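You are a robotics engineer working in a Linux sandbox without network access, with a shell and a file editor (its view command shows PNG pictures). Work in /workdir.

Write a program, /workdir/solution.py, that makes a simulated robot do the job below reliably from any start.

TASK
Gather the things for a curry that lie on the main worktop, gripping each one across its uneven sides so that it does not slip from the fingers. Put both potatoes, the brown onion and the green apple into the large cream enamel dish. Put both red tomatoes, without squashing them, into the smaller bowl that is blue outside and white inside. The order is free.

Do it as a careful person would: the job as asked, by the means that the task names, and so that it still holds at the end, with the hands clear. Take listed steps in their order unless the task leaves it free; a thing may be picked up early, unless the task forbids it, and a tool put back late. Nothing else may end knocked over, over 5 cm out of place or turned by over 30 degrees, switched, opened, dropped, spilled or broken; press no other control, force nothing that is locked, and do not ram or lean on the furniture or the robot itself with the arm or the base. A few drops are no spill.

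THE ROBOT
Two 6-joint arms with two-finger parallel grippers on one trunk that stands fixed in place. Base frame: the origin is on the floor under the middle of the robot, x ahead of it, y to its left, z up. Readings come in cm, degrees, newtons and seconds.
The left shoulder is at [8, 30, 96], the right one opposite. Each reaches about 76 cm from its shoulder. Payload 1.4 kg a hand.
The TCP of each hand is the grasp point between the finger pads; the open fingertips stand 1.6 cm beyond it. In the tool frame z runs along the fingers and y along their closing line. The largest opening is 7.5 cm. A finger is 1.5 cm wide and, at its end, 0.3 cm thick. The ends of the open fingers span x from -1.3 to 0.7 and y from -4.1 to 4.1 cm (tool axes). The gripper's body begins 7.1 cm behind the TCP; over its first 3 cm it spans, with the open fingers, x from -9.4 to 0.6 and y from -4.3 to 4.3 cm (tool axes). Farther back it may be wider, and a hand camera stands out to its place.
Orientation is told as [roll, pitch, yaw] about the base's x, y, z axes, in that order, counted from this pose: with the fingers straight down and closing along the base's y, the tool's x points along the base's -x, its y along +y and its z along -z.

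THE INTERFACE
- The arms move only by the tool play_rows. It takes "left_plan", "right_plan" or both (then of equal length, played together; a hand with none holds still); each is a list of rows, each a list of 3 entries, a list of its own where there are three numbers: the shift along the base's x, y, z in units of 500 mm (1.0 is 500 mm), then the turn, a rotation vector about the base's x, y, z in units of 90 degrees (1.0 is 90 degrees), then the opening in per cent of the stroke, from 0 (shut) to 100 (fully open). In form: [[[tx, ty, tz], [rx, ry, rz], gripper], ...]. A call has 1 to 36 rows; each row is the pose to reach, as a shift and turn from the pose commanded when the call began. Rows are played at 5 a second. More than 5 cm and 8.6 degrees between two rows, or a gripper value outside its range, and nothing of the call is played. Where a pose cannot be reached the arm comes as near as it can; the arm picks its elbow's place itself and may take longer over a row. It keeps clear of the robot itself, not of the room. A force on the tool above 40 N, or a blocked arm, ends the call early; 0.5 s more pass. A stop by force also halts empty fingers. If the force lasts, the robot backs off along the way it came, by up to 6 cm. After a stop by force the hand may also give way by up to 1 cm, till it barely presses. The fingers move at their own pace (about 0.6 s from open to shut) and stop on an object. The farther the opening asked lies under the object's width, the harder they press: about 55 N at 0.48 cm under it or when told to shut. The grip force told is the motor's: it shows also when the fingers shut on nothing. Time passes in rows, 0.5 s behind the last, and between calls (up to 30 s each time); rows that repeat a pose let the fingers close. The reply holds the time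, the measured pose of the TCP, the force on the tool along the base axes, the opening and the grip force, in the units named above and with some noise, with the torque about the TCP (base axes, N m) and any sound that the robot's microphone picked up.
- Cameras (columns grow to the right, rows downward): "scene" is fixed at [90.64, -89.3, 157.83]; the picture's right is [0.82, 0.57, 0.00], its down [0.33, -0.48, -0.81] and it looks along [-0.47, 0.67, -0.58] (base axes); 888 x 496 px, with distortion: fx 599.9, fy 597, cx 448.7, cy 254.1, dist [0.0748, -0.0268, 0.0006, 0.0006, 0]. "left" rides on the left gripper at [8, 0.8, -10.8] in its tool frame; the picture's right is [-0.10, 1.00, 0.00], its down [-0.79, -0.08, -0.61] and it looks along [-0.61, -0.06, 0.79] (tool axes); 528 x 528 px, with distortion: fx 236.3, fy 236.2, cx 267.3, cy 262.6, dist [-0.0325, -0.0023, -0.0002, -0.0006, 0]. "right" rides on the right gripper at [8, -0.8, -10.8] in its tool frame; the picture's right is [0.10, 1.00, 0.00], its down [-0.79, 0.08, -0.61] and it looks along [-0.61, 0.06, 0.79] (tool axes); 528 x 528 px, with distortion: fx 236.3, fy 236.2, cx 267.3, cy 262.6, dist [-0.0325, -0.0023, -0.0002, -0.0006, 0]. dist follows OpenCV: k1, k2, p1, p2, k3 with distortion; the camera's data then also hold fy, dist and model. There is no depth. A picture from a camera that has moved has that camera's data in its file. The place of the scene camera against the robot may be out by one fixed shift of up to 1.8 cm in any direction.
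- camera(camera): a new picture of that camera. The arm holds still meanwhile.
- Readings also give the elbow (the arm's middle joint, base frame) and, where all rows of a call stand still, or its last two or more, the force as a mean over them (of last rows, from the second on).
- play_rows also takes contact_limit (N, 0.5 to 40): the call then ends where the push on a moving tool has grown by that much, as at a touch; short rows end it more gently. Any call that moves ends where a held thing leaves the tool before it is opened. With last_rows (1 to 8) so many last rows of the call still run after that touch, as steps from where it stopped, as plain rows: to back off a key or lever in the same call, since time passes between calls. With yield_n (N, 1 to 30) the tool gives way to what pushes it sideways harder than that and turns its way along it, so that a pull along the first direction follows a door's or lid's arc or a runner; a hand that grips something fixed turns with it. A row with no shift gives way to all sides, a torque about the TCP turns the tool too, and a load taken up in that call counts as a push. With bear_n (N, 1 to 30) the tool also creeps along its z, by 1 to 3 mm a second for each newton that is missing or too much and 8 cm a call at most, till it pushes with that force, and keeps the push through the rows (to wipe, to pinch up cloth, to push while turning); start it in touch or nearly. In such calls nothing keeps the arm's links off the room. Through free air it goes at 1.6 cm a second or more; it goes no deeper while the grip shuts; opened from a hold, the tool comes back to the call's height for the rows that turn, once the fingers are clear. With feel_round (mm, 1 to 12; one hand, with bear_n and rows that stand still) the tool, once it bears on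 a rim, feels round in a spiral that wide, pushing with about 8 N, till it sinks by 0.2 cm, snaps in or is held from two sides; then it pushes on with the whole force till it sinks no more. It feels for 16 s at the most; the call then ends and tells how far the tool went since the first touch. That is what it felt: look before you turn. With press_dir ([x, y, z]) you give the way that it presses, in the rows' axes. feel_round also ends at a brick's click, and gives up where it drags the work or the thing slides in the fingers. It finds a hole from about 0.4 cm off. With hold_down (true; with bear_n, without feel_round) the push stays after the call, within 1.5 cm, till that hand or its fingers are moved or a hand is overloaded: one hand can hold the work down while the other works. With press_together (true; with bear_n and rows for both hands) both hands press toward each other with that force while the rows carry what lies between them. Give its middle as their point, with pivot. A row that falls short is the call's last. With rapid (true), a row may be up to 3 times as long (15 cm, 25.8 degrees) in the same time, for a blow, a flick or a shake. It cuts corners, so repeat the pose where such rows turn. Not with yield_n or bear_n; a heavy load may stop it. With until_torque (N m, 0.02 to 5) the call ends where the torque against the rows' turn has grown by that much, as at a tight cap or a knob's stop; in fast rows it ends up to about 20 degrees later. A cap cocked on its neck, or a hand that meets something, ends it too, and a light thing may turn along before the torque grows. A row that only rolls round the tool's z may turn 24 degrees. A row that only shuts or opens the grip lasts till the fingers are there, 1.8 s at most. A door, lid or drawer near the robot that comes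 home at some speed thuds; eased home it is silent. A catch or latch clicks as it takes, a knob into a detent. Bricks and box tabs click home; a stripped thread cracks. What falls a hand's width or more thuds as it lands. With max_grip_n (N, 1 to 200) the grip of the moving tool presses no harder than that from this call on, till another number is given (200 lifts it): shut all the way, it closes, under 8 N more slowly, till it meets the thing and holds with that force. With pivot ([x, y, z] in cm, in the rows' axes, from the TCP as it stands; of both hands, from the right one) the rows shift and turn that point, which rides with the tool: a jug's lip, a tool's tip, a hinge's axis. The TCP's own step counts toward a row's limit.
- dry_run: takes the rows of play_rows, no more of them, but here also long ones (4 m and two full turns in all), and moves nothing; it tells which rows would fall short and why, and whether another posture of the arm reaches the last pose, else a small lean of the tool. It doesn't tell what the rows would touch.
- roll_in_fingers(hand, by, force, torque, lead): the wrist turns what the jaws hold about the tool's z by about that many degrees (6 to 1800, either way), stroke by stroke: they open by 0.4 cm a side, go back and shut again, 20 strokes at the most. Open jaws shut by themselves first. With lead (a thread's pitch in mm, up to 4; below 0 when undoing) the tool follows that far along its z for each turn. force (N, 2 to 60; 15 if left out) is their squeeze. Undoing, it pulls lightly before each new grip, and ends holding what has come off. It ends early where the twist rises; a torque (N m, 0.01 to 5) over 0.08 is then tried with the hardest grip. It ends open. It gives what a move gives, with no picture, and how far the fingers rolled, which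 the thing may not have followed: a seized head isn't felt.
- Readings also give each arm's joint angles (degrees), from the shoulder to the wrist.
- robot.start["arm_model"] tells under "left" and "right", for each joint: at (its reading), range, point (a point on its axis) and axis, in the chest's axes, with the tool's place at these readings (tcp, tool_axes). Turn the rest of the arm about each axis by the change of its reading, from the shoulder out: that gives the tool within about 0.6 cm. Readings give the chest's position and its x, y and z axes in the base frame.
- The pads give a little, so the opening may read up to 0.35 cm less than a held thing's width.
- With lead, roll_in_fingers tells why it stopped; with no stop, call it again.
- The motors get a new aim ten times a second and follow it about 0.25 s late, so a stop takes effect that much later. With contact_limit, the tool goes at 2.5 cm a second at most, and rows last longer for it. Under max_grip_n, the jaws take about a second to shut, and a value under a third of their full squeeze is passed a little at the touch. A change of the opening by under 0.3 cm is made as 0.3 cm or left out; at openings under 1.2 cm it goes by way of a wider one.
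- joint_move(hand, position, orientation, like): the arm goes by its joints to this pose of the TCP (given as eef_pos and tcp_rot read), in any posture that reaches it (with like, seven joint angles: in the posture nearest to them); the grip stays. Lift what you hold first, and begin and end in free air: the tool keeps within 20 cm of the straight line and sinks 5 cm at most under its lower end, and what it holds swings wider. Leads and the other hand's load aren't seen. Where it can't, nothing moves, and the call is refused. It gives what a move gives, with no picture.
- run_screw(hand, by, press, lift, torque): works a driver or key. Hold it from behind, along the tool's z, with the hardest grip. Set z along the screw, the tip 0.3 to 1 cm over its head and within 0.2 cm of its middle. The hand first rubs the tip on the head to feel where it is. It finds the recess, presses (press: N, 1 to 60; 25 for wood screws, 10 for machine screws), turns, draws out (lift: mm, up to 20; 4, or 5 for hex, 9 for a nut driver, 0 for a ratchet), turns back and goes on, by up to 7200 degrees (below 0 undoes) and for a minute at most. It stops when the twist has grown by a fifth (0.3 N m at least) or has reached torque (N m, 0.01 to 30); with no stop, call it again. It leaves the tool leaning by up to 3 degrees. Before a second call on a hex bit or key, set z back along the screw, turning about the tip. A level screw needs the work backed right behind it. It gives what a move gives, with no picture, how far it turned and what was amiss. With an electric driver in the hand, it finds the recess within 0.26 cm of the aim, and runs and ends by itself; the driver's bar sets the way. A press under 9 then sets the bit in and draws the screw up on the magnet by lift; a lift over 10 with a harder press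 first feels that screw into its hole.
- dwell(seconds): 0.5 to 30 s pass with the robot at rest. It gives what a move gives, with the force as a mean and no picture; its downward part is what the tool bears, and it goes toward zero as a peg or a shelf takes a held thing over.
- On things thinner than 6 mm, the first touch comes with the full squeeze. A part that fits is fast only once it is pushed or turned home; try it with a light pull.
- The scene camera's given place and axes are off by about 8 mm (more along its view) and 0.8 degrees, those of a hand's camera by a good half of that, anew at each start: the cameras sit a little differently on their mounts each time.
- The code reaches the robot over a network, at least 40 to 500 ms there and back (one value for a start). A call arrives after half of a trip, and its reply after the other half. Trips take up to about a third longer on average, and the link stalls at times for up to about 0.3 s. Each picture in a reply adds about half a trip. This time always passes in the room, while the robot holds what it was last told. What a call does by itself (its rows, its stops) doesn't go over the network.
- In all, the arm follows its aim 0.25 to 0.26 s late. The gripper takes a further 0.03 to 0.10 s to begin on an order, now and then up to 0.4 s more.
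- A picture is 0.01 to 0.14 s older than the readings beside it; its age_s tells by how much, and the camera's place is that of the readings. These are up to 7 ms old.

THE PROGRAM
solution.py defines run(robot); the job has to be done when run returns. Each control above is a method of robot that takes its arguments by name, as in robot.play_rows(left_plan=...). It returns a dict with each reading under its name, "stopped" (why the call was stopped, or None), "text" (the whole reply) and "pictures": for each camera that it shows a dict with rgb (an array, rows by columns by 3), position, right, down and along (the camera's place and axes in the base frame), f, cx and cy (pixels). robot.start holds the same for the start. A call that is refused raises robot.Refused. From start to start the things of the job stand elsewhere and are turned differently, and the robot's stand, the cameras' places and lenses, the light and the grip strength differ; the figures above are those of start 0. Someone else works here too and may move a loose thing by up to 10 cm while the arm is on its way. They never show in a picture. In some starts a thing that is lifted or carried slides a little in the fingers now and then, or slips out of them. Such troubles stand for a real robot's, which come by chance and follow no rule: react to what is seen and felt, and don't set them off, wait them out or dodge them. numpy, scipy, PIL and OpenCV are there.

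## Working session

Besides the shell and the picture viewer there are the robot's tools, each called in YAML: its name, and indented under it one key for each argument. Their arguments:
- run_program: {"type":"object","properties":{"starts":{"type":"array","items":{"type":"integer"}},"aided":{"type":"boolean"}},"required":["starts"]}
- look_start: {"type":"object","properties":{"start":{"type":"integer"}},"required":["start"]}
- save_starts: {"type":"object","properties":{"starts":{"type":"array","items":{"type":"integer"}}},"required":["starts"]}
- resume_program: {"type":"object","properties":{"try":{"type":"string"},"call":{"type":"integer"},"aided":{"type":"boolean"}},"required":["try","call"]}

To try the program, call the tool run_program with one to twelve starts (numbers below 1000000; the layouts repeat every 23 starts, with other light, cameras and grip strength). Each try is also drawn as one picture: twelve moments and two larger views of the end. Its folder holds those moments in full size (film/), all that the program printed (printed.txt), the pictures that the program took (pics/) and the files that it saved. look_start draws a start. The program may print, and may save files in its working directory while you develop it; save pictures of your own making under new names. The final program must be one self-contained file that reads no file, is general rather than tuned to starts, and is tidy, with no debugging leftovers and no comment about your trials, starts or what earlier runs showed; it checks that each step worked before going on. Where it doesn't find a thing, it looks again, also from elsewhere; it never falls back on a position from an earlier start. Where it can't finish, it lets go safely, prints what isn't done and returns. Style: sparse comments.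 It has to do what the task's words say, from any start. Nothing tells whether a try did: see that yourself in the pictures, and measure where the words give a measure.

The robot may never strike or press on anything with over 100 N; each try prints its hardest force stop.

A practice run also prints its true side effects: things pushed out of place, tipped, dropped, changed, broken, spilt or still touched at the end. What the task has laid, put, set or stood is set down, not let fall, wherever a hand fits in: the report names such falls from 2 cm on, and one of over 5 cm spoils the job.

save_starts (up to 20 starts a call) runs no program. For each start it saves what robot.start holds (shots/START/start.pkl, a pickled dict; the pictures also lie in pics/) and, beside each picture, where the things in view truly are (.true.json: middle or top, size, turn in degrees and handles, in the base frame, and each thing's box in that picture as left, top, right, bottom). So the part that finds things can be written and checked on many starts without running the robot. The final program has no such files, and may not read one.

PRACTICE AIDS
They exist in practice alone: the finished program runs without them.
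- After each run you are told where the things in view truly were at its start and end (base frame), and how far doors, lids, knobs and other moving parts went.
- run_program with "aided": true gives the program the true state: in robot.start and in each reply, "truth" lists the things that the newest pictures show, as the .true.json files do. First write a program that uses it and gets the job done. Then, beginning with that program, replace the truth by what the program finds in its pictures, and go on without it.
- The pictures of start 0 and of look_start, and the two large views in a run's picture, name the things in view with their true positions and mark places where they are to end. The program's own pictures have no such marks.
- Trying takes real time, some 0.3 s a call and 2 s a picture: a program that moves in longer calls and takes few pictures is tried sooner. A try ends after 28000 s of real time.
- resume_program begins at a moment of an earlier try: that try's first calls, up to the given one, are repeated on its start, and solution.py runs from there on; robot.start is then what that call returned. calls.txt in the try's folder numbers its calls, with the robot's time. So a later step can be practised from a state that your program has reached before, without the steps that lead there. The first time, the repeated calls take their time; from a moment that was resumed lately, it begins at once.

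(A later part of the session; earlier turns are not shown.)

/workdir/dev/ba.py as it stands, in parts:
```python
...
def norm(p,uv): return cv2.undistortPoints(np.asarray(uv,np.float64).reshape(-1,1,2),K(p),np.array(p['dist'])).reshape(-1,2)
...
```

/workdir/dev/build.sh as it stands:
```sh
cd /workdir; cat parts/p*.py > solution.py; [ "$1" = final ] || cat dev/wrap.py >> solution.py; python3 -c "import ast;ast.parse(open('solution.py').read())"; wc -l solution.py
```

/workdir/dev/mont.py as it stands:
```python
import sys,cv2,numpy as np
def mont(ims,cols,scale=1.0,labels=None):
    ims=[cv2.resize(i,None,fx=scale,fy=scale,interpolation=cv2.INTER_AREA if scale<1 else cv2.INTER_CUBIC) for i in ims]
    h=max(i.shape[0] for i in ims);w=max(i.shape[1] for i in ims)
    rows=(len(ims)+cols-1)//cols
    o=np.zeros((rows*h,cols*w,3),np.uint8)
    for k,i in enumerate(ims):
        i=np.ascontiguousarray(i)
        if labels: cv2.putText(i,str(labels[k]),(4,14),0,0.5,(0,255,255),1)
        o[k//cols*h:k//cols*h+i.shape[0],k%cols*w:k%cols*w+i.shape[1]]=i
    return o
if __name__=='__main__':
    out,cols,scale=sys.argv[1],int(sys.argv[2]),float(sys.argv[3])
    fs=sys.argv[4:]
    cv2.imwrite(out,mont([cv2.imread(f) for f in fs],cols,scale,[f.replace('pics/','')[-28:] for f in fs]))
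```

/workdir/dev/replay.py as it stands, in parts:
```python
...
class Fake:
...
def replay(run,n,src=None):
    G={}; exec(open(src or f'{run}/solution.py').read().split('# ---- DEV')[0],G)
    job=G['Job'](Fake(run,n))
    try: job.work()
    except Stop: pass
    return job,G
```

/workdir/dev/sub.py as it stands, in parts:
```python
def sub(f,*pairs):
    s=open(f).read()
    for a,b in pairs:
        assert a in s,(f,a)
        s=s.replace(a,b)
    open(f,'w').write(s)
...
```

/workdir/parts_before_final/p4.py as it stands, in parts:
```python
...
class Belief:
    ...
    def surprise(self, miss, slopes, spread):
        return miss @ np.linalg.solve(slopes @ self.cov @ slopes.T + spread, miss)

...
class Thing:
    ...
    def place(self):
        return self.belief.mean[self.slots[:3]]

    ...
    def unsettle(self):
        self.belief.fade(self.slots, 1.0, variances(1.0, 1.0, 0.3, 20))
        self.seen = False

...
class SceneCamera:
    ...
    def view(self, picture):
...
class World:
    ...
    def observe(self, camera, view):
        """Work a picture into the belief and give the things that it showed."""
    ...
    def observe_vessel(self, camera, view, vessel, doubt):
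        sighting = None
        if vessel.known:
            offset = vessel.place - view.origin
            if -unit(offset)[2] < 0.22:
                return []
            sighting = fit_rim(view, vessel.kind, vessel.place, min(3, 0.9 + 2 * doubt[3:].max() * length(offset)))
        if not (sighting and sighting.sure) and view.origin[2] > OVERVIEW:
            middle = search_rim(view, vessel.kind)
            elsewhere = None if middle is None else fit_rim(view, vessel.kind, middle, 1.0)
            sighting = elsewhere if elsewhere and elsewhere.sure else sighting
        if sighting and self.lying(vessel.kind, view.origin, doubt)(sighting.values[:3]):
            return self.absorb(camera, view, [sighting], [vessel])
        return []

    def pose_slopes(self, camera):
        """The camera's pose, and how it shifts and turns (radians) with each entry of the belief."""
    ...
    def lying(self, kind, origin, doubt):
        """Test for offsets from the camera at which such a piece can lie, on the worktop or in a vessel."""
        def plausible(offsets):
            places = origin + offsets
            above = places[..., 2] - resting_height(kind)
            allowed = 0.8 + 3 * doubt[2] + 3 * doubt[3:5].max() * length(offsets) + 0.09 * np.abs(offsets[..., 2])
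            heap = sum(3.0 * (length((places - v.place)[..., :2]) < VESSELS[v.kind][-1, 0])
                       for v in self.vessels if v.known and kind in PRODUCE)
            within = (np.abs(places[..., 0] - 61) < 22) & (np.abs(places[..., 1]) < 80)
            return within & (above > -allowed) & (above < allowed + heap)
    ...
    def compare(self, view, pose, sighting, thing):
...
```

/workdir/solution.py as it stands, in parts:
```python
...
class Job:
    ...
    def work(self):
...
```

View /workdir/runs/016_start51/film.png

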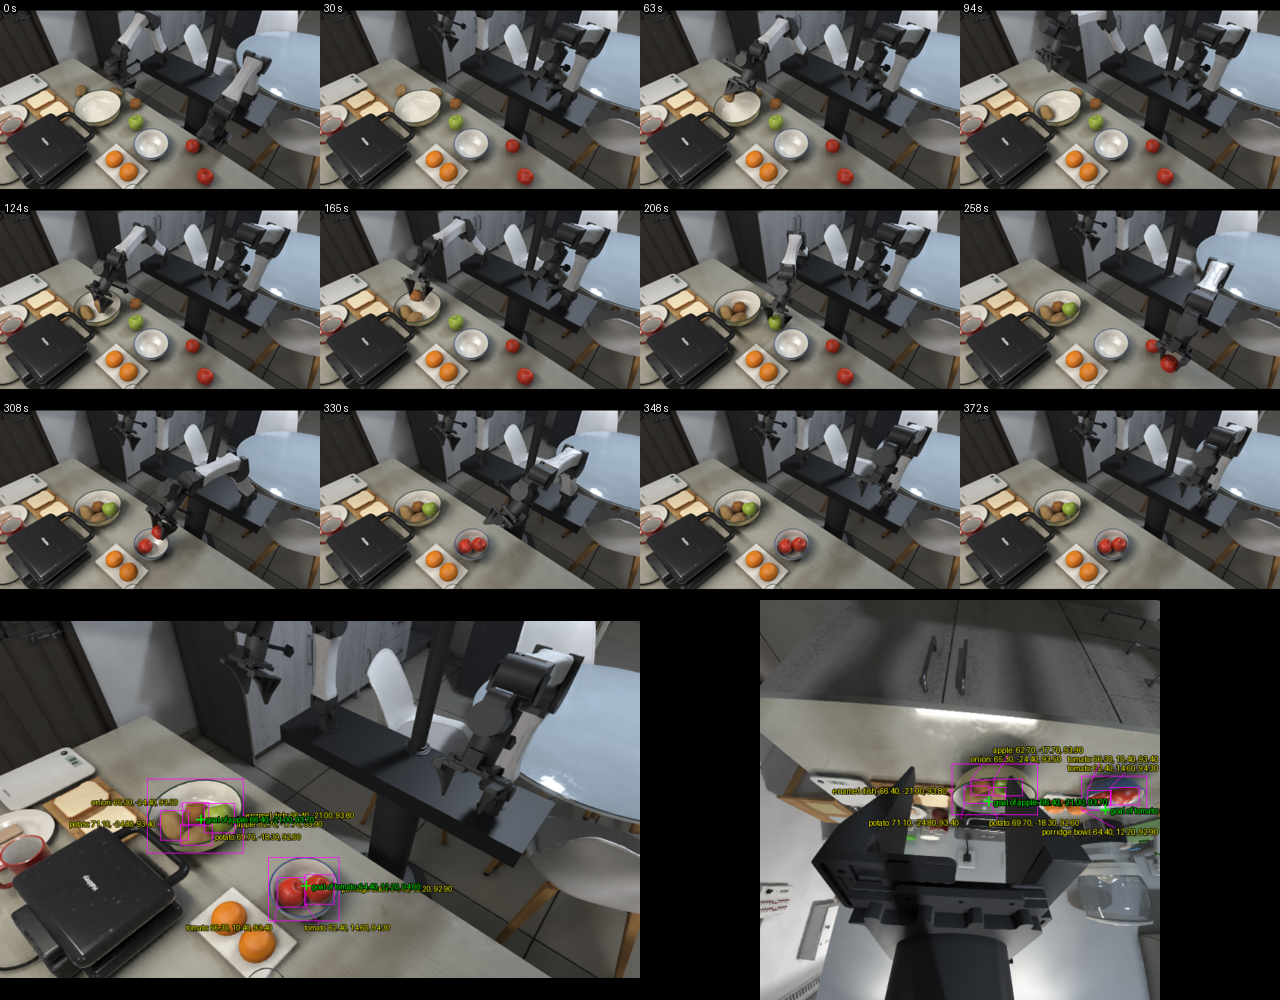

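```bash
cd /workdir && cp solution.py solution_run016.py; ls runs/016_start51; ls runs/016_start51/pics | grep png | tail -40; tail -50 runs/016_start51/calls.txt | cut -c1-150; cat dev/show.py; cat dev/replay.py; cat dev/wrap.py
```

```text
calls.txt
film
film.png
pics
printed.txt
solution.py
150_right.png
151_scene.png
154_right.png
156_scene.png
157_right.png
159_scene.png
170_right.png
171_scene.png
174_scene.png
175_left.png
178_left.png
180_left.png
182_left.png
186_left.png
188_scene.png
189_left.png
191_scene.png
202_left.png
203_scene.png
205_scene.png
206_left.png
209_left.png
211_left.png
213_left.png
216_left.png
219_scene.png
220_left.png
222_scene.png
234_left.png
235_scene.png
238_left.png
239_scene.png
241_scene.png
243_left.png
245_left.png
247_left.png
250_right.png
252_right.png
255_right.png
257_scene.png
182 291.2 s camera
183 291.6 s camera
184 293.9 s play_rows
185 295.1 s play_rows
186 295.2 s camera
187 296.7 s play_rows
188 296.8 s camera
189 298.6 s play_rows
190 298.7 s camera
191 301.4 s play_rows
192 304.0 s play_rows
193 304.1 s camera
194 307.5 s play_rows
195 307.6 s camera
196 308.1 s camera
197 310.9 s play_rows
198 311.0 s camera
199 312.9 s play_rows
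200 314.1 s play_rows
201 315.5 s play_rows
202 316.9 s play_rows
203 318.3 s play_rows
204 319.5 s play_rows
205 320.8 s play_rows
206 323.0 s play_rows
207 324.6 s play_rows
208 330.2 s play_rows
209 330.3 s camera
210 330.6 s camera
211 338.9 s play_rows
212 341.3 s play_rows
213 341.4 s camera
214 341.7 s camera
215 348.1 s play_rows
216 348.2 s camera
217 351.2 s play_rows
218 351.2 s camera
219 354.1 s play_rows
220 354.2 s camera
221 357.1 s play_rows
222 357.2 s camera
223 360.2 s play_rows
224 362.8 s play_rows
225 362.9 s camera
226 365.9 s play_rows
227 366.0 s camera
228 368.8 s play_rows
229 368.9 s camera
230 371.9 s play_rows
231 371.9 s camera
import sys,pickle,cv2; sys.path.insert(0,'dev')
from mont import mont
ims=[];lab=[]
for a in sys.argv[3:]:
    if not a.isdigit(): L=pickle.load(open(f'runs/{a}/log.pkl','rb')); run=a; continue
    for k,p in L[int(a)][2]['pictures'].items(): ims.append(cv2.imdecode(p['rgb'],1)[...,::-1]); lab.append(f'{run} {a} {k}')
cv2.imwrite('pics/show.png',mont(ims,int(sys.argv[1]),float(sys.argv[2]),lab))
# exact replay of a run with its own solution.py up to call N
import pickle,cv2,sys,numpy as np
class Stop(BaseException): pass
class Fake:
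    class Refused(Exception): pass
    def __init__(s,run,n):
        s.L=pickle.load(open(f'{run}/log.pkl','rb')); s.i=0; s.n=n; s.start=s.fat(s.L[0][2])
    def fat(s,o):
        o=dict(o); o['pictures']={k:dict(p,rgb=cv2.imdecode(p['rgb'],1)) for k,p in o['pictures'].items()}; return o
    def __getattr__(s,name):
        def g(**k):
            if s.i>=s.n or s.i+1>=len(s.L): raise Stop
            s.i+=1; assert s.L[s.i][0]==name,(s.i,name); return s.fat(s.L[s.i][2])
        return g
def replay(run,n,src=None):
    G={}; exec(open(src or f'{run}/solution.py').read().split('# ---- DEV')[0],G)
    job=G['Job'](Fake(run,n))
    try: job.work()
    except Stop: pass
    return job,G


# ---- DEV ----
import pickle, traceback, sys
class Rec:
    def __init__(s, robot):
        s.r = robot; s.start = robot.start; s.Refused = robot.Refused; s.log = [("start", {}, s.slim(robot.start))]
    def slim(s, o):
        o = dict(o); o["pictures"] = {k: dict(p, rgb=cv2.imencode(".png", np.asarray(p["rgb"]))[1]) for k, p in o.get("pictures", {}).items()}
        return o
    def __getattr__(s, n):
        f = getattr(s.r, n)
        def g(**k):
            o = f(**k); s.log.append((n, k, s.slim(o))); return o
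        return g
TRACE = []
def say(*a): TRACE.append(" ".join(str(x) for x in a))
def instrument(count):
    np.set_printoptions(suppress=True, precision=2, linewidth=190)
    def wrap(owner, name, after):
        f = getattr(owner, name) if owner else globals()[name]
        def g(*a, **k):
            r = f(*a, **k); after(r, *a, **k); return r
        setattr(owner, name, g) if owner else globals().__setitem__(name, g)
    def looked(r, job, cam):
        say(count(), "look", cam.name, " ".join(f"{t.kind[:2]}{t.place.round(1)}" + (f"{job.belief.mean[t.slots[3]]:.0f}" if t.kind == "potato" else "") for t in r if not t.held), f"LOAD {cam.load_place}" if getattr(cam, "load", 0) else "")
    def played(r, arm, aims, *a, **k):
        h = arm.name; o = arm.reply
        say(count(), f"  t{o['time']:.0f} {h[0]} n{len(aims)} at", arm.pose[0], "w", arm.width, o[h + "_grip_force"], "F", o[h + "_contact_force"], r or "", *[l for l in o["text"].split("\n") if "sound" in l.lower()])
    def planned(pl, world, arm, thing, *a, **k):
        p, ax = pl.pose(0); q, span = joints_for(arm.name, p, ax)
        say("PLAN", arm.name, thing.kind, f"c{pl.cost:.1f} tilt{np.degrees(np.arccos(min(1,-ax[2,2]))):.0f} slope{np.degrees(np.arcsin(ax[2,1])):.0f} q456 {q[3:].round()} span{span:.1f} h{pl.height} p{p}", f"load at {p + ax @ arm.load_place - thing.place * [1, 1, 0]}" if arm.load else f"c{(thing.place - p) @ ax}")
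    wrap(Job, "look", looked); wrap(Arm, "play", played); wrap(None, "plan_grasp", planned); wrap(None, "plan_release", planned)
    wrap(World, "relocate", lambda r, w, v, pose, s, *a: r and say(count(), "RELOC", r.kind, r.place, f"cov{s.coverage:.2f}"))
    wrap(Arm, "anchor", lambda r, arm: say(count(), "ANCHOR", arm.adrift, arm.pose[0]))
    wrap(Setback, "__init__", lambda r, e, *a: say(count(), "SETBACK", *a))
FAULTS = {}
def faults(robot):
    # key: start's scene camera x; value: list of (kind of fault, n-th pick)
    plan = FAULTS.get(round(robot.start["pictures"]["scene"]["position"][0], 1), []); n = [0]
    def due(name):
        for f in plan:
            if f[:2] == (name, n[0]): plan.remove(f); say(len(robot.log) - 1, "FAULT", f); return f
    pick0, hover0, play0 = Job.pick, Job.hover, Arm.play
    def pick(job, arm, thing):
        n[0] += 1; f = due("moved")
        if f: job.belief.mean[thing.slots] += f[2]
        return pick0(job, arm, thing)
    def hover(job, arm, target, mp):
        f = arm.load and due("vessel")
        if f:
            for t in job.world.contents(target) + [target]: job.belief.mean[t.slots] += f[2]
        return hover0(job, arm, target, mp)
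    def play(arm, aims, **o):
        f = arm.load and len(aims) > 6 and (due("lift") or (arm.pose[0][2] > 99 and due("carry")))
        if f:
            k = max(1, int(len(aims) * f[2])); play0(arm, aims[:k]); was = arm.opening
            arm.opening = 7.5; play0(arm, [arm.aim] * 4); arm.opening = was; play0(arm, [arm.aim] * 5)
            arm.aim = arm.aim + [0.5, -0.7, 0, 1.0, 0, 0.5]; arm.adrift = True
            return "injected"
        return play0(arm, aims, **o)
    choose0 = Job.choose
    def choose(job, waiting):
        arm, thing = choose0(job, waiting)
        return next(a for a in job.arms if a is not arm) if due("relay") else arm, thing
    Job.pick, Job.hover, Arm.play, Job.choose = pick, hover, play, choose
_run = run
def run(robot):
    robot = Rec(robot); faults(robot); instrument(lambda: len(robot.log) - 1)
    try: _run(robot)
    except Exception: traceback.print_exc(file=sys.stdout)
    finally:
        pickle.dump(robot.log, open("log.pkl", "wb")); open("trace.txt", "w").write("\n".join(TRACE) + "\n")
```

```bash
cd /workdir && cat runs/016_start51/printed.txt; python3 - <<'E'
import sys,cv2; sys.path.insert(0,'dev')
from mont import mont
n=['234_left','238_left','243_left','245_left','247_left','250_right','252_right','255_right']
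ims=[cv2.imread(f'runs/016_start51/pics/{k}.png') for k in n]
cv2.imwrite('pics/show.png',mont(ims,4,0.8,n))
E
sh dev/build.sh
```

```text
Not confirmed: the tomato was put into the bowl but is hidden there.
Not confirmed: the tomato was put into the bowl but is hidden there.
1475 solution.py
```

View /workdir/pics/show.png

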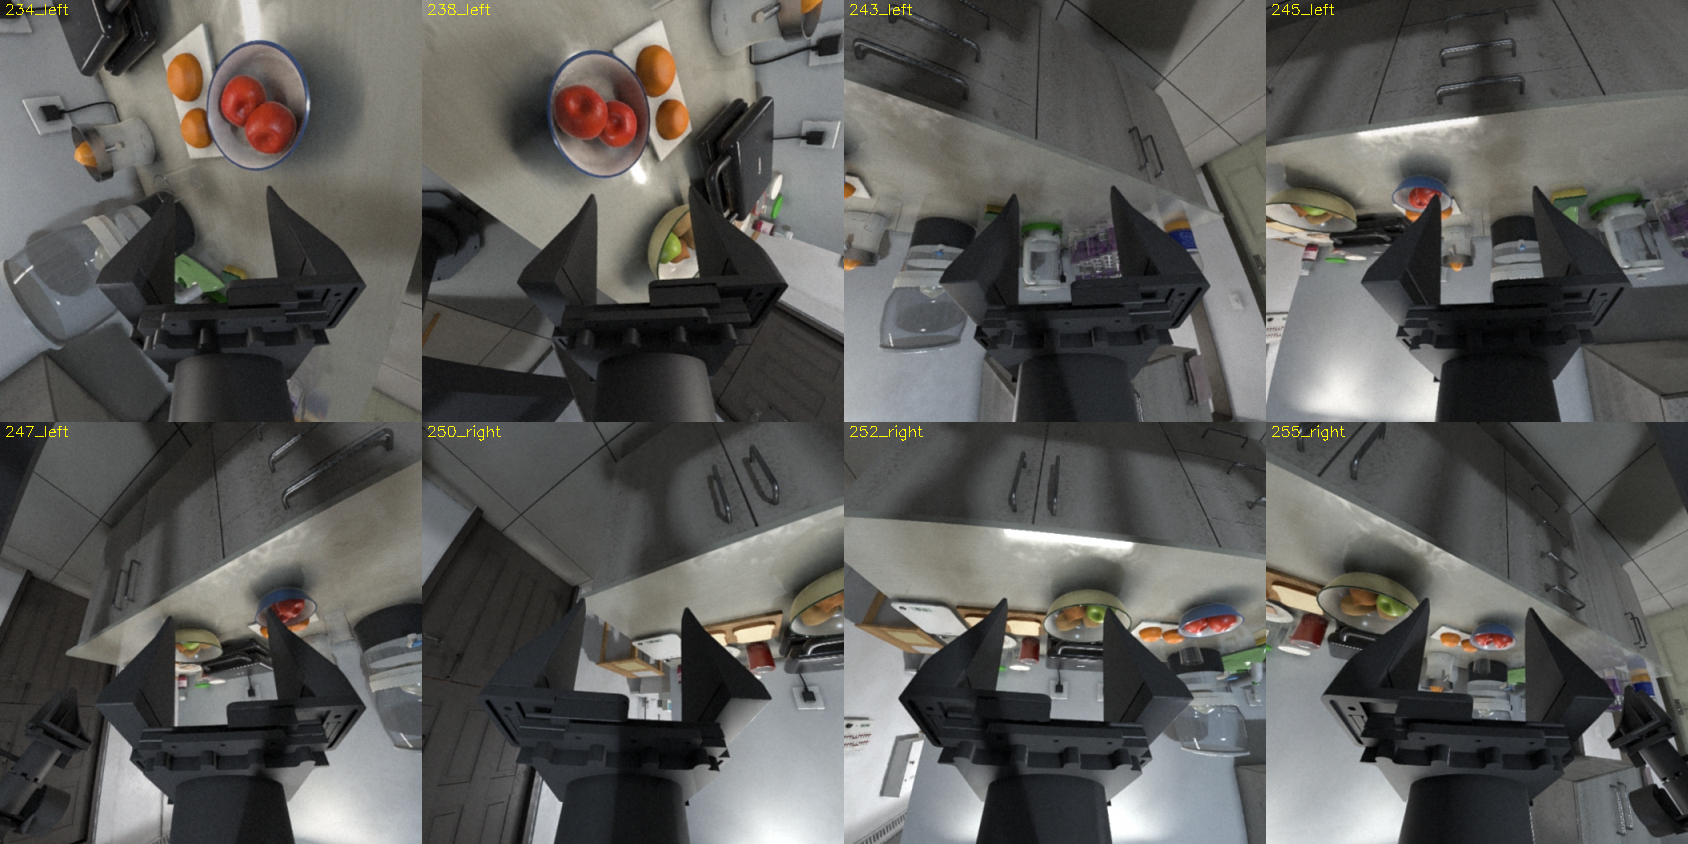

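run_program:
  starts: [51]
  aided: true

```text
start 51: the program ran to its end; ended at 324 s after 210 calls; force stops 0; side effects: none; picture: runs/017_start51/film.png
truly, at the start (base frame, cm): potato middle [51.3, -26.6, 91.8], turned -80.0 degrees; enamel dish middle [66.4, -21.0, 93.8], turned 90.0 degrees; onion middle [50.6, -12.4, 92.8], turned -178.0 degrees; potato middle [63.1, -42.3, 91.8], turned -144.0 degrees; apple middle [59.8, -2.3, 92.8], turned 117.0 degrees; tomato middle [52.6, 25.3, 92.4]; porridge bowl middle [64.5, 12.0, 92.9], turned 90.0 degrees; tomato middle [60.6, 36.5, 92.4]; worktop top drawer middle [74.7, 29.2, 78.8], slid to 0.0 (shut 0.0, open 54.0); slice of bread middle [80.6, -38.2, 92.1]; worktop third drawer middle [74.7, 29.2, 64.8], slid to 0.0 (shut 0.0, open 54.0); orange half middle [78.5, 12.5, 93.0], turned 90.0 degrees; plate cupboard left door middle [49.8, -15.1, 49.2], turned to 0.0 degrees (shut 0.0, open 100.0); bread board middle [80.5, -44.5, 90.7], turned 90.0 degrees; plastic board middle [78.5, 8.2, 90.6], turned 90.0 degrees
truly, at the end (base frame, cm): potato middle [66.5, -24.3, 92.5], turned -4.0 degrees; enamel dish middle [66.4, -20.9, 93.8], turned 89.0 degrees; onion middle [60.4, -22.6, 95.2], turned 169.0 degrees; potato middle [64.3, -18.1, 92.7], turned 167.0 degrees; apple middle [71.2, -17.6, 95.1], turned 56.0 degrees; tomato middle [61.4, 12.5, 94.4]; porridge bowl middle [64.4, 12.0, 92.9], turned 92.0 degrees; tomato middle [66.9, 12.1, 93.4]
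truly, parts that move: worktop top drawer slides from 0 (shut) to 540 (open) mm: 0 at the start, 0 to 0 on the way, 0 at the end; worktop third drawer slides from 0 (shut) to 540 (open) mm: 0 at the start, 0 to 0 on the way, 0 at the end; plate cupboard left door turns from 0 (shut) to 100 (open) degrees: 0 at the start, 0 to 0 on the way, 0 at the end; kitchen scale tare button slides from 0 (shut) to 2 (open) mm: -0 at the start, -0 to -0 on the way, -0 at the end; sandwich press switch turns from -7 (shut) to 7 (open) degrees: -7 at the start, -7 to -7 on the way, -7 at the end; sandwich press plate turns from 0 (shut) to 100 (open) degrees: 0 at the start, 0 to 0 on the way, -0 at the end; filter tap turns from 0 (shut) to 60 (open) degrees: -0 at the start, -0 to -0 on the way, -0 at the end; kettle switch turns from 0 (shut) to 14 (open) degrees: 0 at the start, 0 to 0 on the way, 0 at the end
```

```bash
cd /workdir && cp solution_run016.py solution.py; ls runs/016_start51/pics | tail -12; cat runs/016_start51/pics/234_left.json; echo; tail -32 runs/017_start51/trace.txt | cut -c1-200
```

```text
245_left.json
245_left.png
247_left.json
247_left.png
250_right.json
250_right.png
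252_right.json
252_right.png
255_right.json
255_right.png
257_scene.json
257_scene.png
{"position": [49.99, 12.65, 117.05], "right": [-0.7318, 0.2563, -0.6315], "down": [-0.0971, 0.8779, 0.4687], "along": [0.6747, 0.4044, -0.6175], "f": 236.3, "cx": 267.3, "cy": 262.6, "fy": 236.2, "dist": [-0.0325, -0.0023, -0.0002, -0.0006, 0], "model": "radial", "age_s": 0.026}
PLAN left tomato c0.9 tilt14 slope-0 q456 [69.  2.  9.] span48.9 h9.5 p[53.42 25.71 92.31] c[-0.38 -0.    0.03]
182   t282 l n6 at [53.78 25.84 97.5 ] w 7.49 0.1 F [4.5, -0.2, 3.2] 
183   t283 l n3 at [53.45 25.62 97.34] w 7.49 0.1 F [0.5, 0.3, 0.9] 
184 look left to[53.8 25.7 92.4] to[68.3 12.7 93.4] bo[65.8 12.7 95.5] 
185   t285 l n5 at [53.58 25.66 94.98] w 7.49 0.0 F [-3.0, 0.3, -0.9] 
186 look left to[53.8 25.7 92.4] bo[65.7 12.7 95.5] 
187   t286 l n5 at [53.32 25.8  92.29] w 7.49 0.1 F [-8.5, 1.2, -1.6] 
188 look left to[53.8 25.8 92.4] 
189   t290 l n6 at [53.42 25.73 92.3 ] w 5.95 3.7 F [-2.3, 0.9, -0.5] 
190   t292 l n10 at [ 53.18  25.78 102.82] w 5.95 2.4 F [-0.5, 0.5, -2.3] 
191 look left to[68.3 12.7 93.3] bo[65.7 12.8 95.5] LOAD [-0.35  0.    0.01]
PLAN left bowl c5.2 tilt41 slope-0 q456 [40. -3. -3.] span48.8 h8.0 p[62.78 13.72 94.6 ] load at [-2.68  0.86 94.82]
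192   t296 l n10 at [ 62.44  13.91 102.13] w 5.95 2.6 F [-1.3, 1.7, 0.3] 
193 look scene to[68.3 12.7 93.3] ap[ 72.6 -17.   95.5] po[ 65.4 -17.2  93.2]-69 on[ 62.6 -21.6  94.3] po[ 68.1 -23.2  92.7]-198 di[ 68.1 -20.   97.5] bo[65.7 12.8 95.5] 
194 look left to[68.3 12.7 93.3] bo[65.7 12.8 95.5] LOAD [-0.26  0.    0.08]
PLAN left bowl c4.8 tilt41 slope-0 q456 [40. -3. -3.] span48.9 h8.0 p[62.82 13.7  94.73] load at [-2.68  0.86 94.83]
195   t300 l n7 at [62.75 13.63 98.03] w 5.95 2.7 F [-11.0, 4.0, -3.9] 
196 look scene to[68.3 12.7 93.3] ap[ 72.6 -17.   95.5] on[ 62.6 -21.6  94.3] po[ 65.4 -17.2  93.2]-71 po[ 68.1 -23.2  92.7]-199 di[ 68.1 -20.   97.5] bo[65.7 12.7 95.5] 
197   t301 l n3 at [62.63 13.82 97.82] w 5.95 2.6 F [-6.6, 1.8, -3.1] 
198   t302 l n3 at [62.88 13.63 98.21] w 5.95 2.4 F [2.7, -1.0, -0.5] 
199   t304 l n4 at [62.79 13.78 97.01] w 5.95 2.4 F [-3.0, 0.1, -0.6] 
200   t305 l n4 at [62.83 13.65 96.23] w 5.95 3.2 F [-3.6, 0.8, -0.2] 
201   t307 l n4 at [62.69 13.77 94.71] w 5.95 2.8 F [-5.5, 2.5, -1.5] 
202   t308 l n3 at [62.79 13.62 94.2 ] w 5.94 2.8 F [-9.2, 2.7, -1.9] 
203   t309 l n3 at [62.94 13.66 94.31] w 6.96 0.0 F [-5.5, 1.8, -0.9] 
204   t311 l n8 at [ 63.18  13.6  102.31] w 6.94 0.0 F [0.2, 0.4, -1.4] 
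205   t313 l n3 at [ 63.18  13.6  102.45] w 7.5 0.1 F [-0.8, 0.7, -2.1] 
206   t318 l n25 at [ 60.58  18.77 110.06] w 7.5 0.1 F [2.7, -0.8, -0.7] 
207 look left to[68.3 12.9 93.3] to[63.  13.2 93.9] bo[65.7 12.7 95.5] 
208 look scene to[68.3 12.8 93.3] ap[ 72.6 -17.   95.4] to[62.7 13.1 94.3] po[ 65.4 -17.3  93.2]-73 on[ 62.6 -21.6  94.3] po[ 68.1 -23.2  92.7]-200 di[ 68.1 -20.   97.5] bo[65.7 12.7 95.5] 
209   t324 l n21 at [ 36.93  29.97 112.47] w 7.5 0.0 F [1.2, -0.5, -0.1] 
210 look scene to[68.2 12.8 93.3] ap[ 72.6 -17.   95.4] to[62.7 13.1 94.3] on[ 62.6 -21.6  94.3] po[ 65.4 -17.3  93.2]-74 po[ 68.1 -23.2  92.7]-200 di[ 68.1 -20.   97.5] bo[65.7 12.7 95.5] 
```

```bash
cd /workdir && cat > dev/feed.py <<'E'
import sys,json,cv2,glob,os,numpy as np; sys.path.insert(0,'dev')
from replay import replay
np.set_printoptions(suppress=True,precision=2,linewidth=190)
job,G=replay('runs/017_start51',206)
def pic(k):
    p=json.load(open(f'runs/016_start51/pics/{k}.json')); p['rgb']=cv2.imread(f'runs/016_start51/pics/{k}.png')[...,::-1]; return p
cams={'left':job.arms[0],'right':job.arms[1],'scene':job.scene}
T=job.world.produce[4:]
print([t.place for t in T],job.world.bowl.place)
for t in T:
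    if t.place[0]>66: job.belief.mean[t.slots[:3]]=[67.7,11.1,93.4]
    else: job.belief.mean[t.slots[:3]]=[63.8,15.2,93.9]
    t.unsettle()
W=G['World']; r0=W.relocate; a0=W.absorb
def reloc(w,v,pose,s,*a):
    r=r0(w,v,pose,s,*a); print('    left over',s.kind,v.origin+s.values[:3],s.values[3:],round(s.coverage,2),s.sure,'RELOC' if r else ''); return r
def absorb(w,c,v,S,things):
    pose=w.pose_slopes(c)
    for s in S:
        if s.kind in('tomato','bowl'): print('    s',s.kind,v.origin+s.values[:3],s.values[3:],round(s.coverage,2),s.sure,[round(w.belief.surprise(*w.compare(v,pose,s,t)),1) for t in things if t.kind==s.kind])
    return a0(w,c,v,S,things)
W.relocate=reloc; W.absorb=absorb
for f in sorted(glob.glob('runs/016_start51/pics/2*.png')):
    k=os.path.basename(f)[:-4]
    if int(k[:3])<234: continue
    c=cams[k[4:]]; print(k)
    r=job.world.observe(c,c.view(pic(k))); print('  ->',' '.join(f'{t.kind[:2]}{t.place.round(1)}' for t in r))
E
python3 dev/feed.py
```

```text
[array([68.29, 12.74, 93.28]), array([63.03, 13.53, 93.9 ])] [65.73 12.75 95.48]
234_left
    s tomato [67.72 11.3  93.5 ] [0.] 0.72 True [np.float64(0.0), np.float64(6.1)]
    s tomato [63.62 15.23 94.42] [0.] 0.59 True [np.float64(14.4), np.float64(0.1)]
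    s bowl [65.79 13.03 95.42] [-0.  0.] 0.79 True [np.float64(1.9)]
  -> to[67.7 11.1 93.4] to[63.8 15.1 94. ] bo[65.7 12.8 95.5]
235_scene
    s tomato [68.04 11.66 94.41] [-0.] 0.78 True [np.float64(0.1), np.float64(105.9)]
    s tomato [63.28 14.8  93.33] [-0.] 0.78 True [np.float64(105.8), np.float64(0.1)]
    left over onion [ 63.6  -30.21  85.66] [0.] 0.63 True 
    left over apple [ 63.82 -18.06  92.56] [0.] 0.61 True 
    left over potato [ 68.99 -35.1   83.25] [74.47] 0.56 True 
    left over potato [ 70.79 -18.89  92.27] [133.32] 0.5 True 
    left over potato [ 79.45 -29.48  96.35] [92.86] 0.33 False 
    s bowl [66.04 13.3  95.44] [0.1  0.09] 0.87 True [np.float64(63.6)]
    left over bowl [66.04 13.3  95.44] [0.1  0.09] 0.87 True RELOC
  -> to[64.  15.6 94.1] to[68.  11.7 93.4] di[ 68.1 -20.   97.5] bo[66.  13.3 95.5]
238_left
    s tomato [63.87 15.14 93.72] [0.] 0.72 True [np.float64(4.4), np.float64(0.1)]
    s tomato [67.69 11.2  93.59] [-0.] 0.33 False [np.float64(0.1), np.float64(4.5)]
    left over apple [ 64.55 -17.26  93.87] [-0.] 0.56 False 
    s bowl [65.8  12.86 95.35] [-0.  0.] 0.61 True [np.float64(4.8)]
  -> to[63.9 15.5 94.1] to[67.9 11.5 93.4] bo[65.9 13.3 95.5]
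239_scene
    s tomato [62.92 14.51 92.6 ] [0.] 0.72 True [np.float64(61.2), np.float64(0.7)]
    s tomato [67.78 11.44 93.92] [0.] 0.67 True [np.float64(0.5), np.float64(103.0)]
    left over apple [ 63.74 -18.13  92.4 ] [-0.] 0.67 True 
    left over onion [ 63.17 -31.08  84.71] [0.] 0.64 True 
    left over potato [ 69.19 -34.45  83.81] [75.24] 0.56 True 
    left over potato [ 71.51 -17.38  94.08] [134.68] 0.56 True 
    s bowl [66.16 13.51 95.79] [0.1  0.08] 0.79 True [np.float64(34.9)]
    left over bowl [66.16 13.51 95.79] [0.1  0.08] 0.79 True RELOC
  -> to[63.9 15.6 94.2] to[67.9 11.6 93.6] di[ 68.  -20.   97.5] bo[66.  13.3 95.5]
241_scene
    s tomato [67.97 11.7  94.37] [-0.] 0.78 True [np.float64(0.0), np.float64(4.9)]
    s tomato [63.18 14.81 93.24] [-0.] 0.78 True [np.float64(5.0), np.float64(0.1)]
    left over apple [ 63.77 -18.05  92.48] [0.] 0.72 True 
    left over onion [ 63.31 -30.71  85.06] [0.] 0.61 True 
    left over potato [ 68.98 -35.07  83.19] [74.44] 0.56 True 
    left over potato [ 71.23 -17.87  93.45] [133.22] 0.5 True 
    s bowl [65.98 13.35 95.42] [0.1  0.09] 0.87 True [np.float64(40.0)]
    left over bowl [65.98 13.35 95.42] [0.1  0.09] 0.87 True RELOC
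  -> to[67.6 11.4 93.6] to[63.6 15.3 94.2] di[ 68.  -20.   97.5] bo[66.  13.4 95.5]
243_left
  -> 
245_left
    s tomato [62.55 13.89 96.07] [-0.] 0.56 True [np.float64(1.0), np.float64(1.8)]
    s bowl [66.03 12.64 95.06] [0.01 0.01] 0.47 False [np.float64(9.6)]
  -> to[67.1 11.7 93.7] di[ 68.1 -20.   97.5] bo[65.9 13.1 95.4]
247_left
    s bowl [65.8  12.89 95.19] [0.02 0.  ] 0.39 False [np.float64(3.0)]
  -> di[ 68.1 -20.   97.5] bo[65.9 13.  95.4]
250_right
  -> di[ 68.1 -20.   97.5]
252_right
    s tomato [74.56 27.49 87.89] [0.] 0.56 False [np.float64(17.1), np.float64(3.0)]
    left over potato [ 67.3  -24.9   95.95] [157.49] 0.67 False 
    s bowl [65.11 12.35 95.74] [ 0.01 -0.01] 0.46 False [np.float64(1.9)]
  -> to[65.1 15.9 94.3] di[ 68.1 -20.   97.5] bo[65.9 13.1 95.4]
255_right
    s tomato [73.56 23.38 88.96] [0.] 0.39 False [np.float64(14.4), np.float64(2.4)]
    left over potato [ 68.89 -24.25  95.35] [156.24] 0.56 False 
    left over onion [ 71.72 -23.69  92.34] [-0.] 0.39 False 
  -> to[65.1 15.9 94.2] di[ 68.1 -20.   97.5]
257_scene
    s tomato [68.04 11.68 94.44] [0.] 0.78 True [np.float64(0.7), np.float64(74.6)]
    s tomato [63.25 14.76 93.26] [0.] 0.78 True [np.float64(27.4), np.float64(2.0)]
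    left over apple [ 63.73 -18.35  92.19] [0.] 0.67 True 
    left over onion [ 63.52 -30.53  85.29] [0.] 0.64 True 
    left over potato [ 69.09 -34.96  83.34] [75.85] 0.56 True 
    left over potato [ 71.08 -18.46  92.8 ] [136.13] 0.5 True 
    s bowl [66.01 13.29 95.39] [0.1 0.1] 0.87 True [np.float64(43.0)]
    left over bowl [66.01 13.29 95.39] [0.1 0.1] 0.87 True RELOC
  -> to[67.8 11.6 93.5] to[64.3 15.5 94.6] di[ 68.1 -20.   97.5] bo[66.  13.3 95.5]
```

```bash
cd /workdir && nproc && cat > dev/lean.py <<'E'
import sys,numpy as np,pickle; sys.path.insert(0,'dev')
from replay import Fake,Stop
run=sys.argv[1]
G={}; exec(open(f'{run}/solution.py').read().split('# ---- DEV')[0],G)
W=G['World']; a0=W.absorb; rows=[]; fake=Fake(run,9999)
def absorb(w,c,v,S,things):
    pose=w.pose_slopes(c); sl=pose[2]; doubt=np.sqrt(np.diag(sl@w.belief.cov@sl.T))
    for s in S:
        if s.kind in('dish','bowl'):
            l=s.values[3:]; m=l@np.linalg.solve(s.spread[3:,3:]+doubt[3:5].max()**2*np.eye(2),l)
            rows.append((fake.i,c.name,s.kind,round(m,1),round(np.linalg.norm(l),3),round(s.coverage,2),round(w.belief.surprise(*w.compare(v,pose,s,things[0])),1) if things[0].known else -1))
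    return a0(w,c,v,S,things)
W.absorb=absorb
job=G['Job'](fake)
try: job.work()
except (Stop,AssertionError): pass
m=np.array([r[3] for r in rows])
print(run,'calls',fake.i,'n',len(m),'median',np.median(m),'>9',(m>9).sum(),'>16',(m>16).sum(),'first',[float(r[3]) for r in rows if r[-1]==-1],*['\n    '+' '.join(map(str,r)) for r in rows if r[3]>16 or r[-1]>25][:8])
E
export OMP_NUM_THREADS=1 OPENBLAS_NUM_THREADS=1; ls -d runs/015* runs/017* | xargs -P 4 -n 1 python3 dev/lean.py
```

```text
2
runs/015_start43 calls 211 n 96 median 0.35 >9 0 >16 0 first [0.5, 0.1]
runs/015_start40 calls 211 n 99 median 0.2 >9 0 >16 0 first [0.2, 0.2] 
    151 left dish 3.2 0.035 0.38 70.5
runs/015_start41 calls 214 n 86 median 1.1 >9 2 >16 1 first [0.2, 2.4] 
    12 left bowl 36.4 0.223 0.34 73.9 
    187 left bowl 11.1 0.078 0.29 81.7
runs/015_start42 calls 226 n 103 median 0.4 >9 0 >16 0 first [0.5, 1.1]
runs/015_start45 calls 223 n 99 median 0.2 >9 0 >16 0 first [1.9, 0.2]
runs/015_start44 calls 221 n 100 median 0.8 >9 1 >16 1 first [0.4, 2.3] 
    151 scene dish 22.0 0.079 0.76 50.0
runs/015_start47 calls 213 n 86 median 0.8 >9 6 >16 5 first [1.0, 1.6] 
    151 scene dish 29.1 0.105 0.71 86.6 
    179 scene dish 29.2 0.107 0.69 77.5 
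    195 scene dish 29.6 0.104 0.72 74.0 
    198 scene dish 30.2 0.106 0.71 72.4 
    211 scene dish 28.4 0.103 0.72 70.1
runs/015_start46 calls 220 n 77 median 1.7 >9 2 >16 1 first [1.7, 1.4] 
    75 scene dish 56.8 0.162 0.39 194.7 
    156 left bowl 3.9 0.025 0.43 31.5
runs/015_start49 calls 227 n 98 median 0.7 >9 1 >16 1 first [0.5, 1.7] 
    12 left bowl 19.0 0.093 0.48 50.4
runs/015_start50 calls 223 n 97 median 0.7 >9 2 >16 1 first [0.9, 0.3] 
    145 scene dish 83.1 0.202 0.63 185.7
runs/015_start48 calls 246 n 115 median 0.7 >9 4 >16 4 first [0.5, 0.0] 
    133 scene dish 30.9 0.224 0.41 35.1 
    136 scene dish 22.5 0.182 0.43 31.3 
    153 scene dish 55.7 0.284 0.58 64.2 
    238 scene dish 35.8 0.24 0.54 46.5
runs/017_start51 calls 210 n 99 median 0.1 >9 1 >16 0 first [0.8, 0.2]
```

```bash
cd /workdir && python3 - <<'E'
exec(open('dev/sub.py').read())
sub('parts/p4.py',("""        if sighting and self.lying(vessel.kind, view.origin, doubt)(sighting.values[:3]):
""","""        plausible = self.lying(vessel.kind, view.origin, doubt)
        if sighting and plausible(sighting.values[:3]) and is_level(sighting, doubt[3:5].max()):
"""))
s=open('parts/p3.py').read().rstrip('\n')+'''


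def is_level(rim, camera_doubt):
    lean = rim.values[3:]
    return lean @ np.linalg.solve(rim.spread[3:, 3:] + camera_doubt**2 * np.eye(2), lean) < 16
'''
open('parts/p3.py','w').write(s)
sub('parts/p7.py',("but is hidden there.","but not made out there."))
E
sh dev/build.sh final; sed -i "s/replay('runs\/017_start51',206)/replay('runs\/017_start51',206,'solution.py')/" dev/feed.py; python3 dev/feed.py | grep -E "RELOC|->|^2"; grep -n "look" runs/015_start48/trace.txt | sed -n '38,200p' | cut -c1-190 | grep -E "po|ap" | tail -45
```

```text
1408 solution.py
234_left
  -> to[67.7 11.1 93.4] to[63.8 15.1 94. ] bo[65.7 12.8 95.5]
235_scene
  -> to[63.7 15.1 94.1] to[67.7 11.1 93.4] di[ 68.1 -20.   97.5]
238_left
  -> to[63.7 15.1 94.1] to[67.7 11.1 93.5] bo[65.7 12.8 95.5]
239_scene
  -> to[63.7 15.1 94.1] to[67.7 11.1 93.5] di[ 68.1 -20.   97.5]
241_scene
  -> to[63.7 15.1 94.1] to[67.7 11.1 93.5] di[ 68.1 -20.1  97.5]
243_left
  -> 
245_left
  -> to[67.7 11.1 93.4] di[ 68.1 -20.1  97.5] bo[65.8 12.7 95.5]
247_left
  -> di[ 68.1 -20.1  97.5] bo[65.8 12.7 95.5]
250_right
  -> di[ 68.1 -20.1  97.5]
252_right
  -> to[63.9 15.2 94.4] di[ 68.1 -20.1  97.5] bo[65.8 12.8 95.5]
255_right
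  -> to[64.  15.2 94.5] di[ 68.1 -20.   97.5]
257_scene
  -> to[67.7 11.2 93.4] to[64.  15.2 94.5] di[ 68.1 -20.1  97.5]
119:102 look right po[ 70.5 -23.2  93.9]-127 ap[60.3 -2.7 93.1] to[50.1 21.9 92.4] di[ 66.2 -21.6  97.5] bo[62.6 12.  95.5] LOAD [-0.28  0.   -0.  ]
122:104 look scene to[50.  22.  92.4] ap[60.4 -2.6 93.1] to[52.  39.8 92.5] di[ 66.3 -21.6  97.5] bo[62.6 12.  95.5] 
123:105 look right po[ 67.4 -18.   92.6]185 po[ 70.4 -23.4  93.7]-127 ap[60.3 -2.6 93.1] di[ 66.3 -21.6  97.5] LOAD [-0.28  0.   -0.  ]
126:107 look scene to[50.  21.9 92.4] ap[60.4 -2.6 93.1] to[52.  39.8 92.5] di[ 66.3 -21.6  97.5] bo[62.5 12.  95.5] 
135:116 look right po[ 67.4 -18.   92.7]189 po[ 70.7 -23.1  93.8]-123 on[ 64.6 -25.8  93.3] di[ 66.3 -21.7  97.5] 
136:117 look scene to[50.  21.9 92.4] ap[60.4 -2.5 93.1] to[52.  39.8 92.5] po[ 67.4 -18.   92.7]188 di[ 66.2 -21.7  97.5] bo[62.5 12.  95.5] 
140:119 look scene to[50.  21.9 92.4] po[ 67.3 -18.   92.7]189 on[ 64.5 -25.8  93.3] to[52.  39.8 92.5] po[ 70.7 -23.2  93.8]-120 ap[60.3 -2.6 93.1] di[ 66.2 -21.7  97.5] bo[62.6 12.  95.5] 
141:120 look right ap[60.3 -2.6 93.1] bo[62.5 12.  95.5] 
144:122 look right ap[60.2 -2.6 93.1] 
147:125 look right ap[60.3 -2.7 93.1] 
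150:128 look right ap[60.3 -2.6 93. ] 
157:134 look right on[ 64.5 -25.9  93.6] po[ 67.3 -18.   92.6]188 di[ 66.2 -21.7  97.5] bo[62.5 11.9 95.5] LOAD [-0.64 -0.   -0.45]
172:148 look right ap[ 61.8 -20.5  94.7] po[ 70.8 -23.1  93.8]-117 on[ 64.9 -26.1  93.5] di[ 66.2 -21.6  97.5] 
173:149 look scene to[49.9 21.9 92.4] to[51.9 39.7 92.5] ap[ 61.8 -20.5  94.7] di[ 66.1 -21.7  97.5] bo[62.5 12.  95.5] 
176:152 look right ap[ 61.8 -20.5  94.8] on[ 64.9 -26.2  93.3] di[ 66.1 -21.7  97.5] bo[62.5 11.9 95.5] 
177:153 look scene to[49.9 21.9 92.4] ap[ 61.7 -20.5  94.8] on[ 64.8 -26.1  93.4] to[51.9 39.7 92.5] po[ 70.8 -23.2  93.7]-118 bo[62.5 11.9 95.5] 
182:156 look scene to[49.9 21.9 92.4] to[51.9 39.8 92.5] po[ 70.8 -23.2  93.7]-116 on[ 64.8 -26.1  93.4] di[ 66.1 -21.7  97.5] bo[62.5 12.  95.5] 
196:168 look scene po[ 70.7 -23.   93.7]-115 on[ 64.7 -25.9  93.4] di[ 66.  -21.5  97.5] bo[62.3 12.1 95.5] 
200:171 look scene po[ 70.7 -23.1  93.7]-114 on[ 64.8 -26.   93.4] di[ 66.1 -21.6  97.5] bo[62.4 12.1 95.5] 
212:183 look scene to[65.4 10.2 93.8] to[51.8 39.6 92.5] po[ 70.8 -23.2  93.7]-114 on[ 64.8 -26.   93.4] di[ 66.1 -21.7  97.5] bo[62.6 12.  95.5] 
216:185 look scene to[65.4 10.2 93.8] to[51.8 39.7 92.5] po[ 70.8 -23.1  93.7]-113 on[ 64.9 -26.   93.4] di[ 66.1 -21.7  97.5] bo[62.6 12.  95.5] 
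232:199 look scene to[65.4 10.3 93.8] po[ 70.8 -23.1  93.7]-113 on[ 64.9 -26.   93.3] di[ 66.1 -21.7  97.5] bo[62.6 12.  95.5] 
236:202 look scene po[ 70.8 -23.1  93.7]-113 to[65.4 10.3 93.7] on[ 64.9 -26.   93.3] di[ 66.1 -21.7  97.5] 
250:216 look scene to[65.1 10.2 93.8] to[61.  13.9 94.2] po[ 70.8 -23.1  93.7]-112 on[ 64.8 -26.   93.3] di[ 66.1 -21.7  97.5] bo[62.6 12.1 95.5] 
252:218 look scene to[65.1 10.2 93.8] to[61.  13.9 94.2] po[ 70.8 -23.1  93.7]-112 on[ 64.9 -26.   93.3] di[ 66.1 -21.7  97.5] bo[62.6 12.1 95.5] 
258:224 look left po[ 71.  -23.   93.7]-108 to[60.3 12.9 95.7] di[ 66.1 -21.7  97.5] bo[62.6 12.1 95.5] 
261:227 look right po[ 71.  -23.   93.6]-109 di[ 66.1 -21.7  97.5] 
263:229 look right ap[ 61.8 -20.5  94.8] to[60.3 13.  95.6] on[ 64.9 -26.   94.1] di[ 66.1 -21.7  97.5] bo[62.7 12.1 95.5] 
265:231 look right ap[ 61.8 -20.5  94.8] to[60.3 13.1 95.5] to[65.2 10.2 94.1] di[ 66.1 -21.7  97.5] 
267:233 look right ap[ 61.8 -20.5  94.9] on[ 64.8 -26.   94. ] di[ 66.1 -21.7  97.5] 
268:234 look scene to[65.1 10.2 94.1] to[60.3 13.1 95.5] ap[ 61.8 -20.5  94.9] di[ 66.1 -21.7  97.5] bo[62.6 12.1 95.5] 
271:237 look right ap[ 61.7 -20.5  94.9] on[ 64.7 -26.1  94. ] di[ 66.1 -21.7  97.5] bo[62.7 12.1 95.5] 
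272:238 look scene on[ 64.6 -26.1  94. ] ap[ 61.7 -20.5  94.9] to[65.1 10.2 94.1] to[60.4 13.1 95.5] po[ 71.1 -23.1  93.6]-110 bo[62.6 12.1 95.5] 
276:242 look scene to[65.  10.1 94.1] po[ 71.  -23.1  93.6]-110 to[60.5 13.3 95.3] on[ 64.6 -26.1  94. ] di[ 66.1 -21.7  97.5] bo[62.6 12.1 95.5] 
279:245 look left ap[ 61.6 -20.5  94.9] to[65.  10.1 94.1] to[60.6 13.6 95.2] bo[62.7 12.1 95.5] 
280:246 look scene to[65.  10.1 94.1] po[ 71.  -23.1  93.6]-110 on[ 64.6 -26.1  94. ] di[ 66.1 -21.7  97.5] 
```

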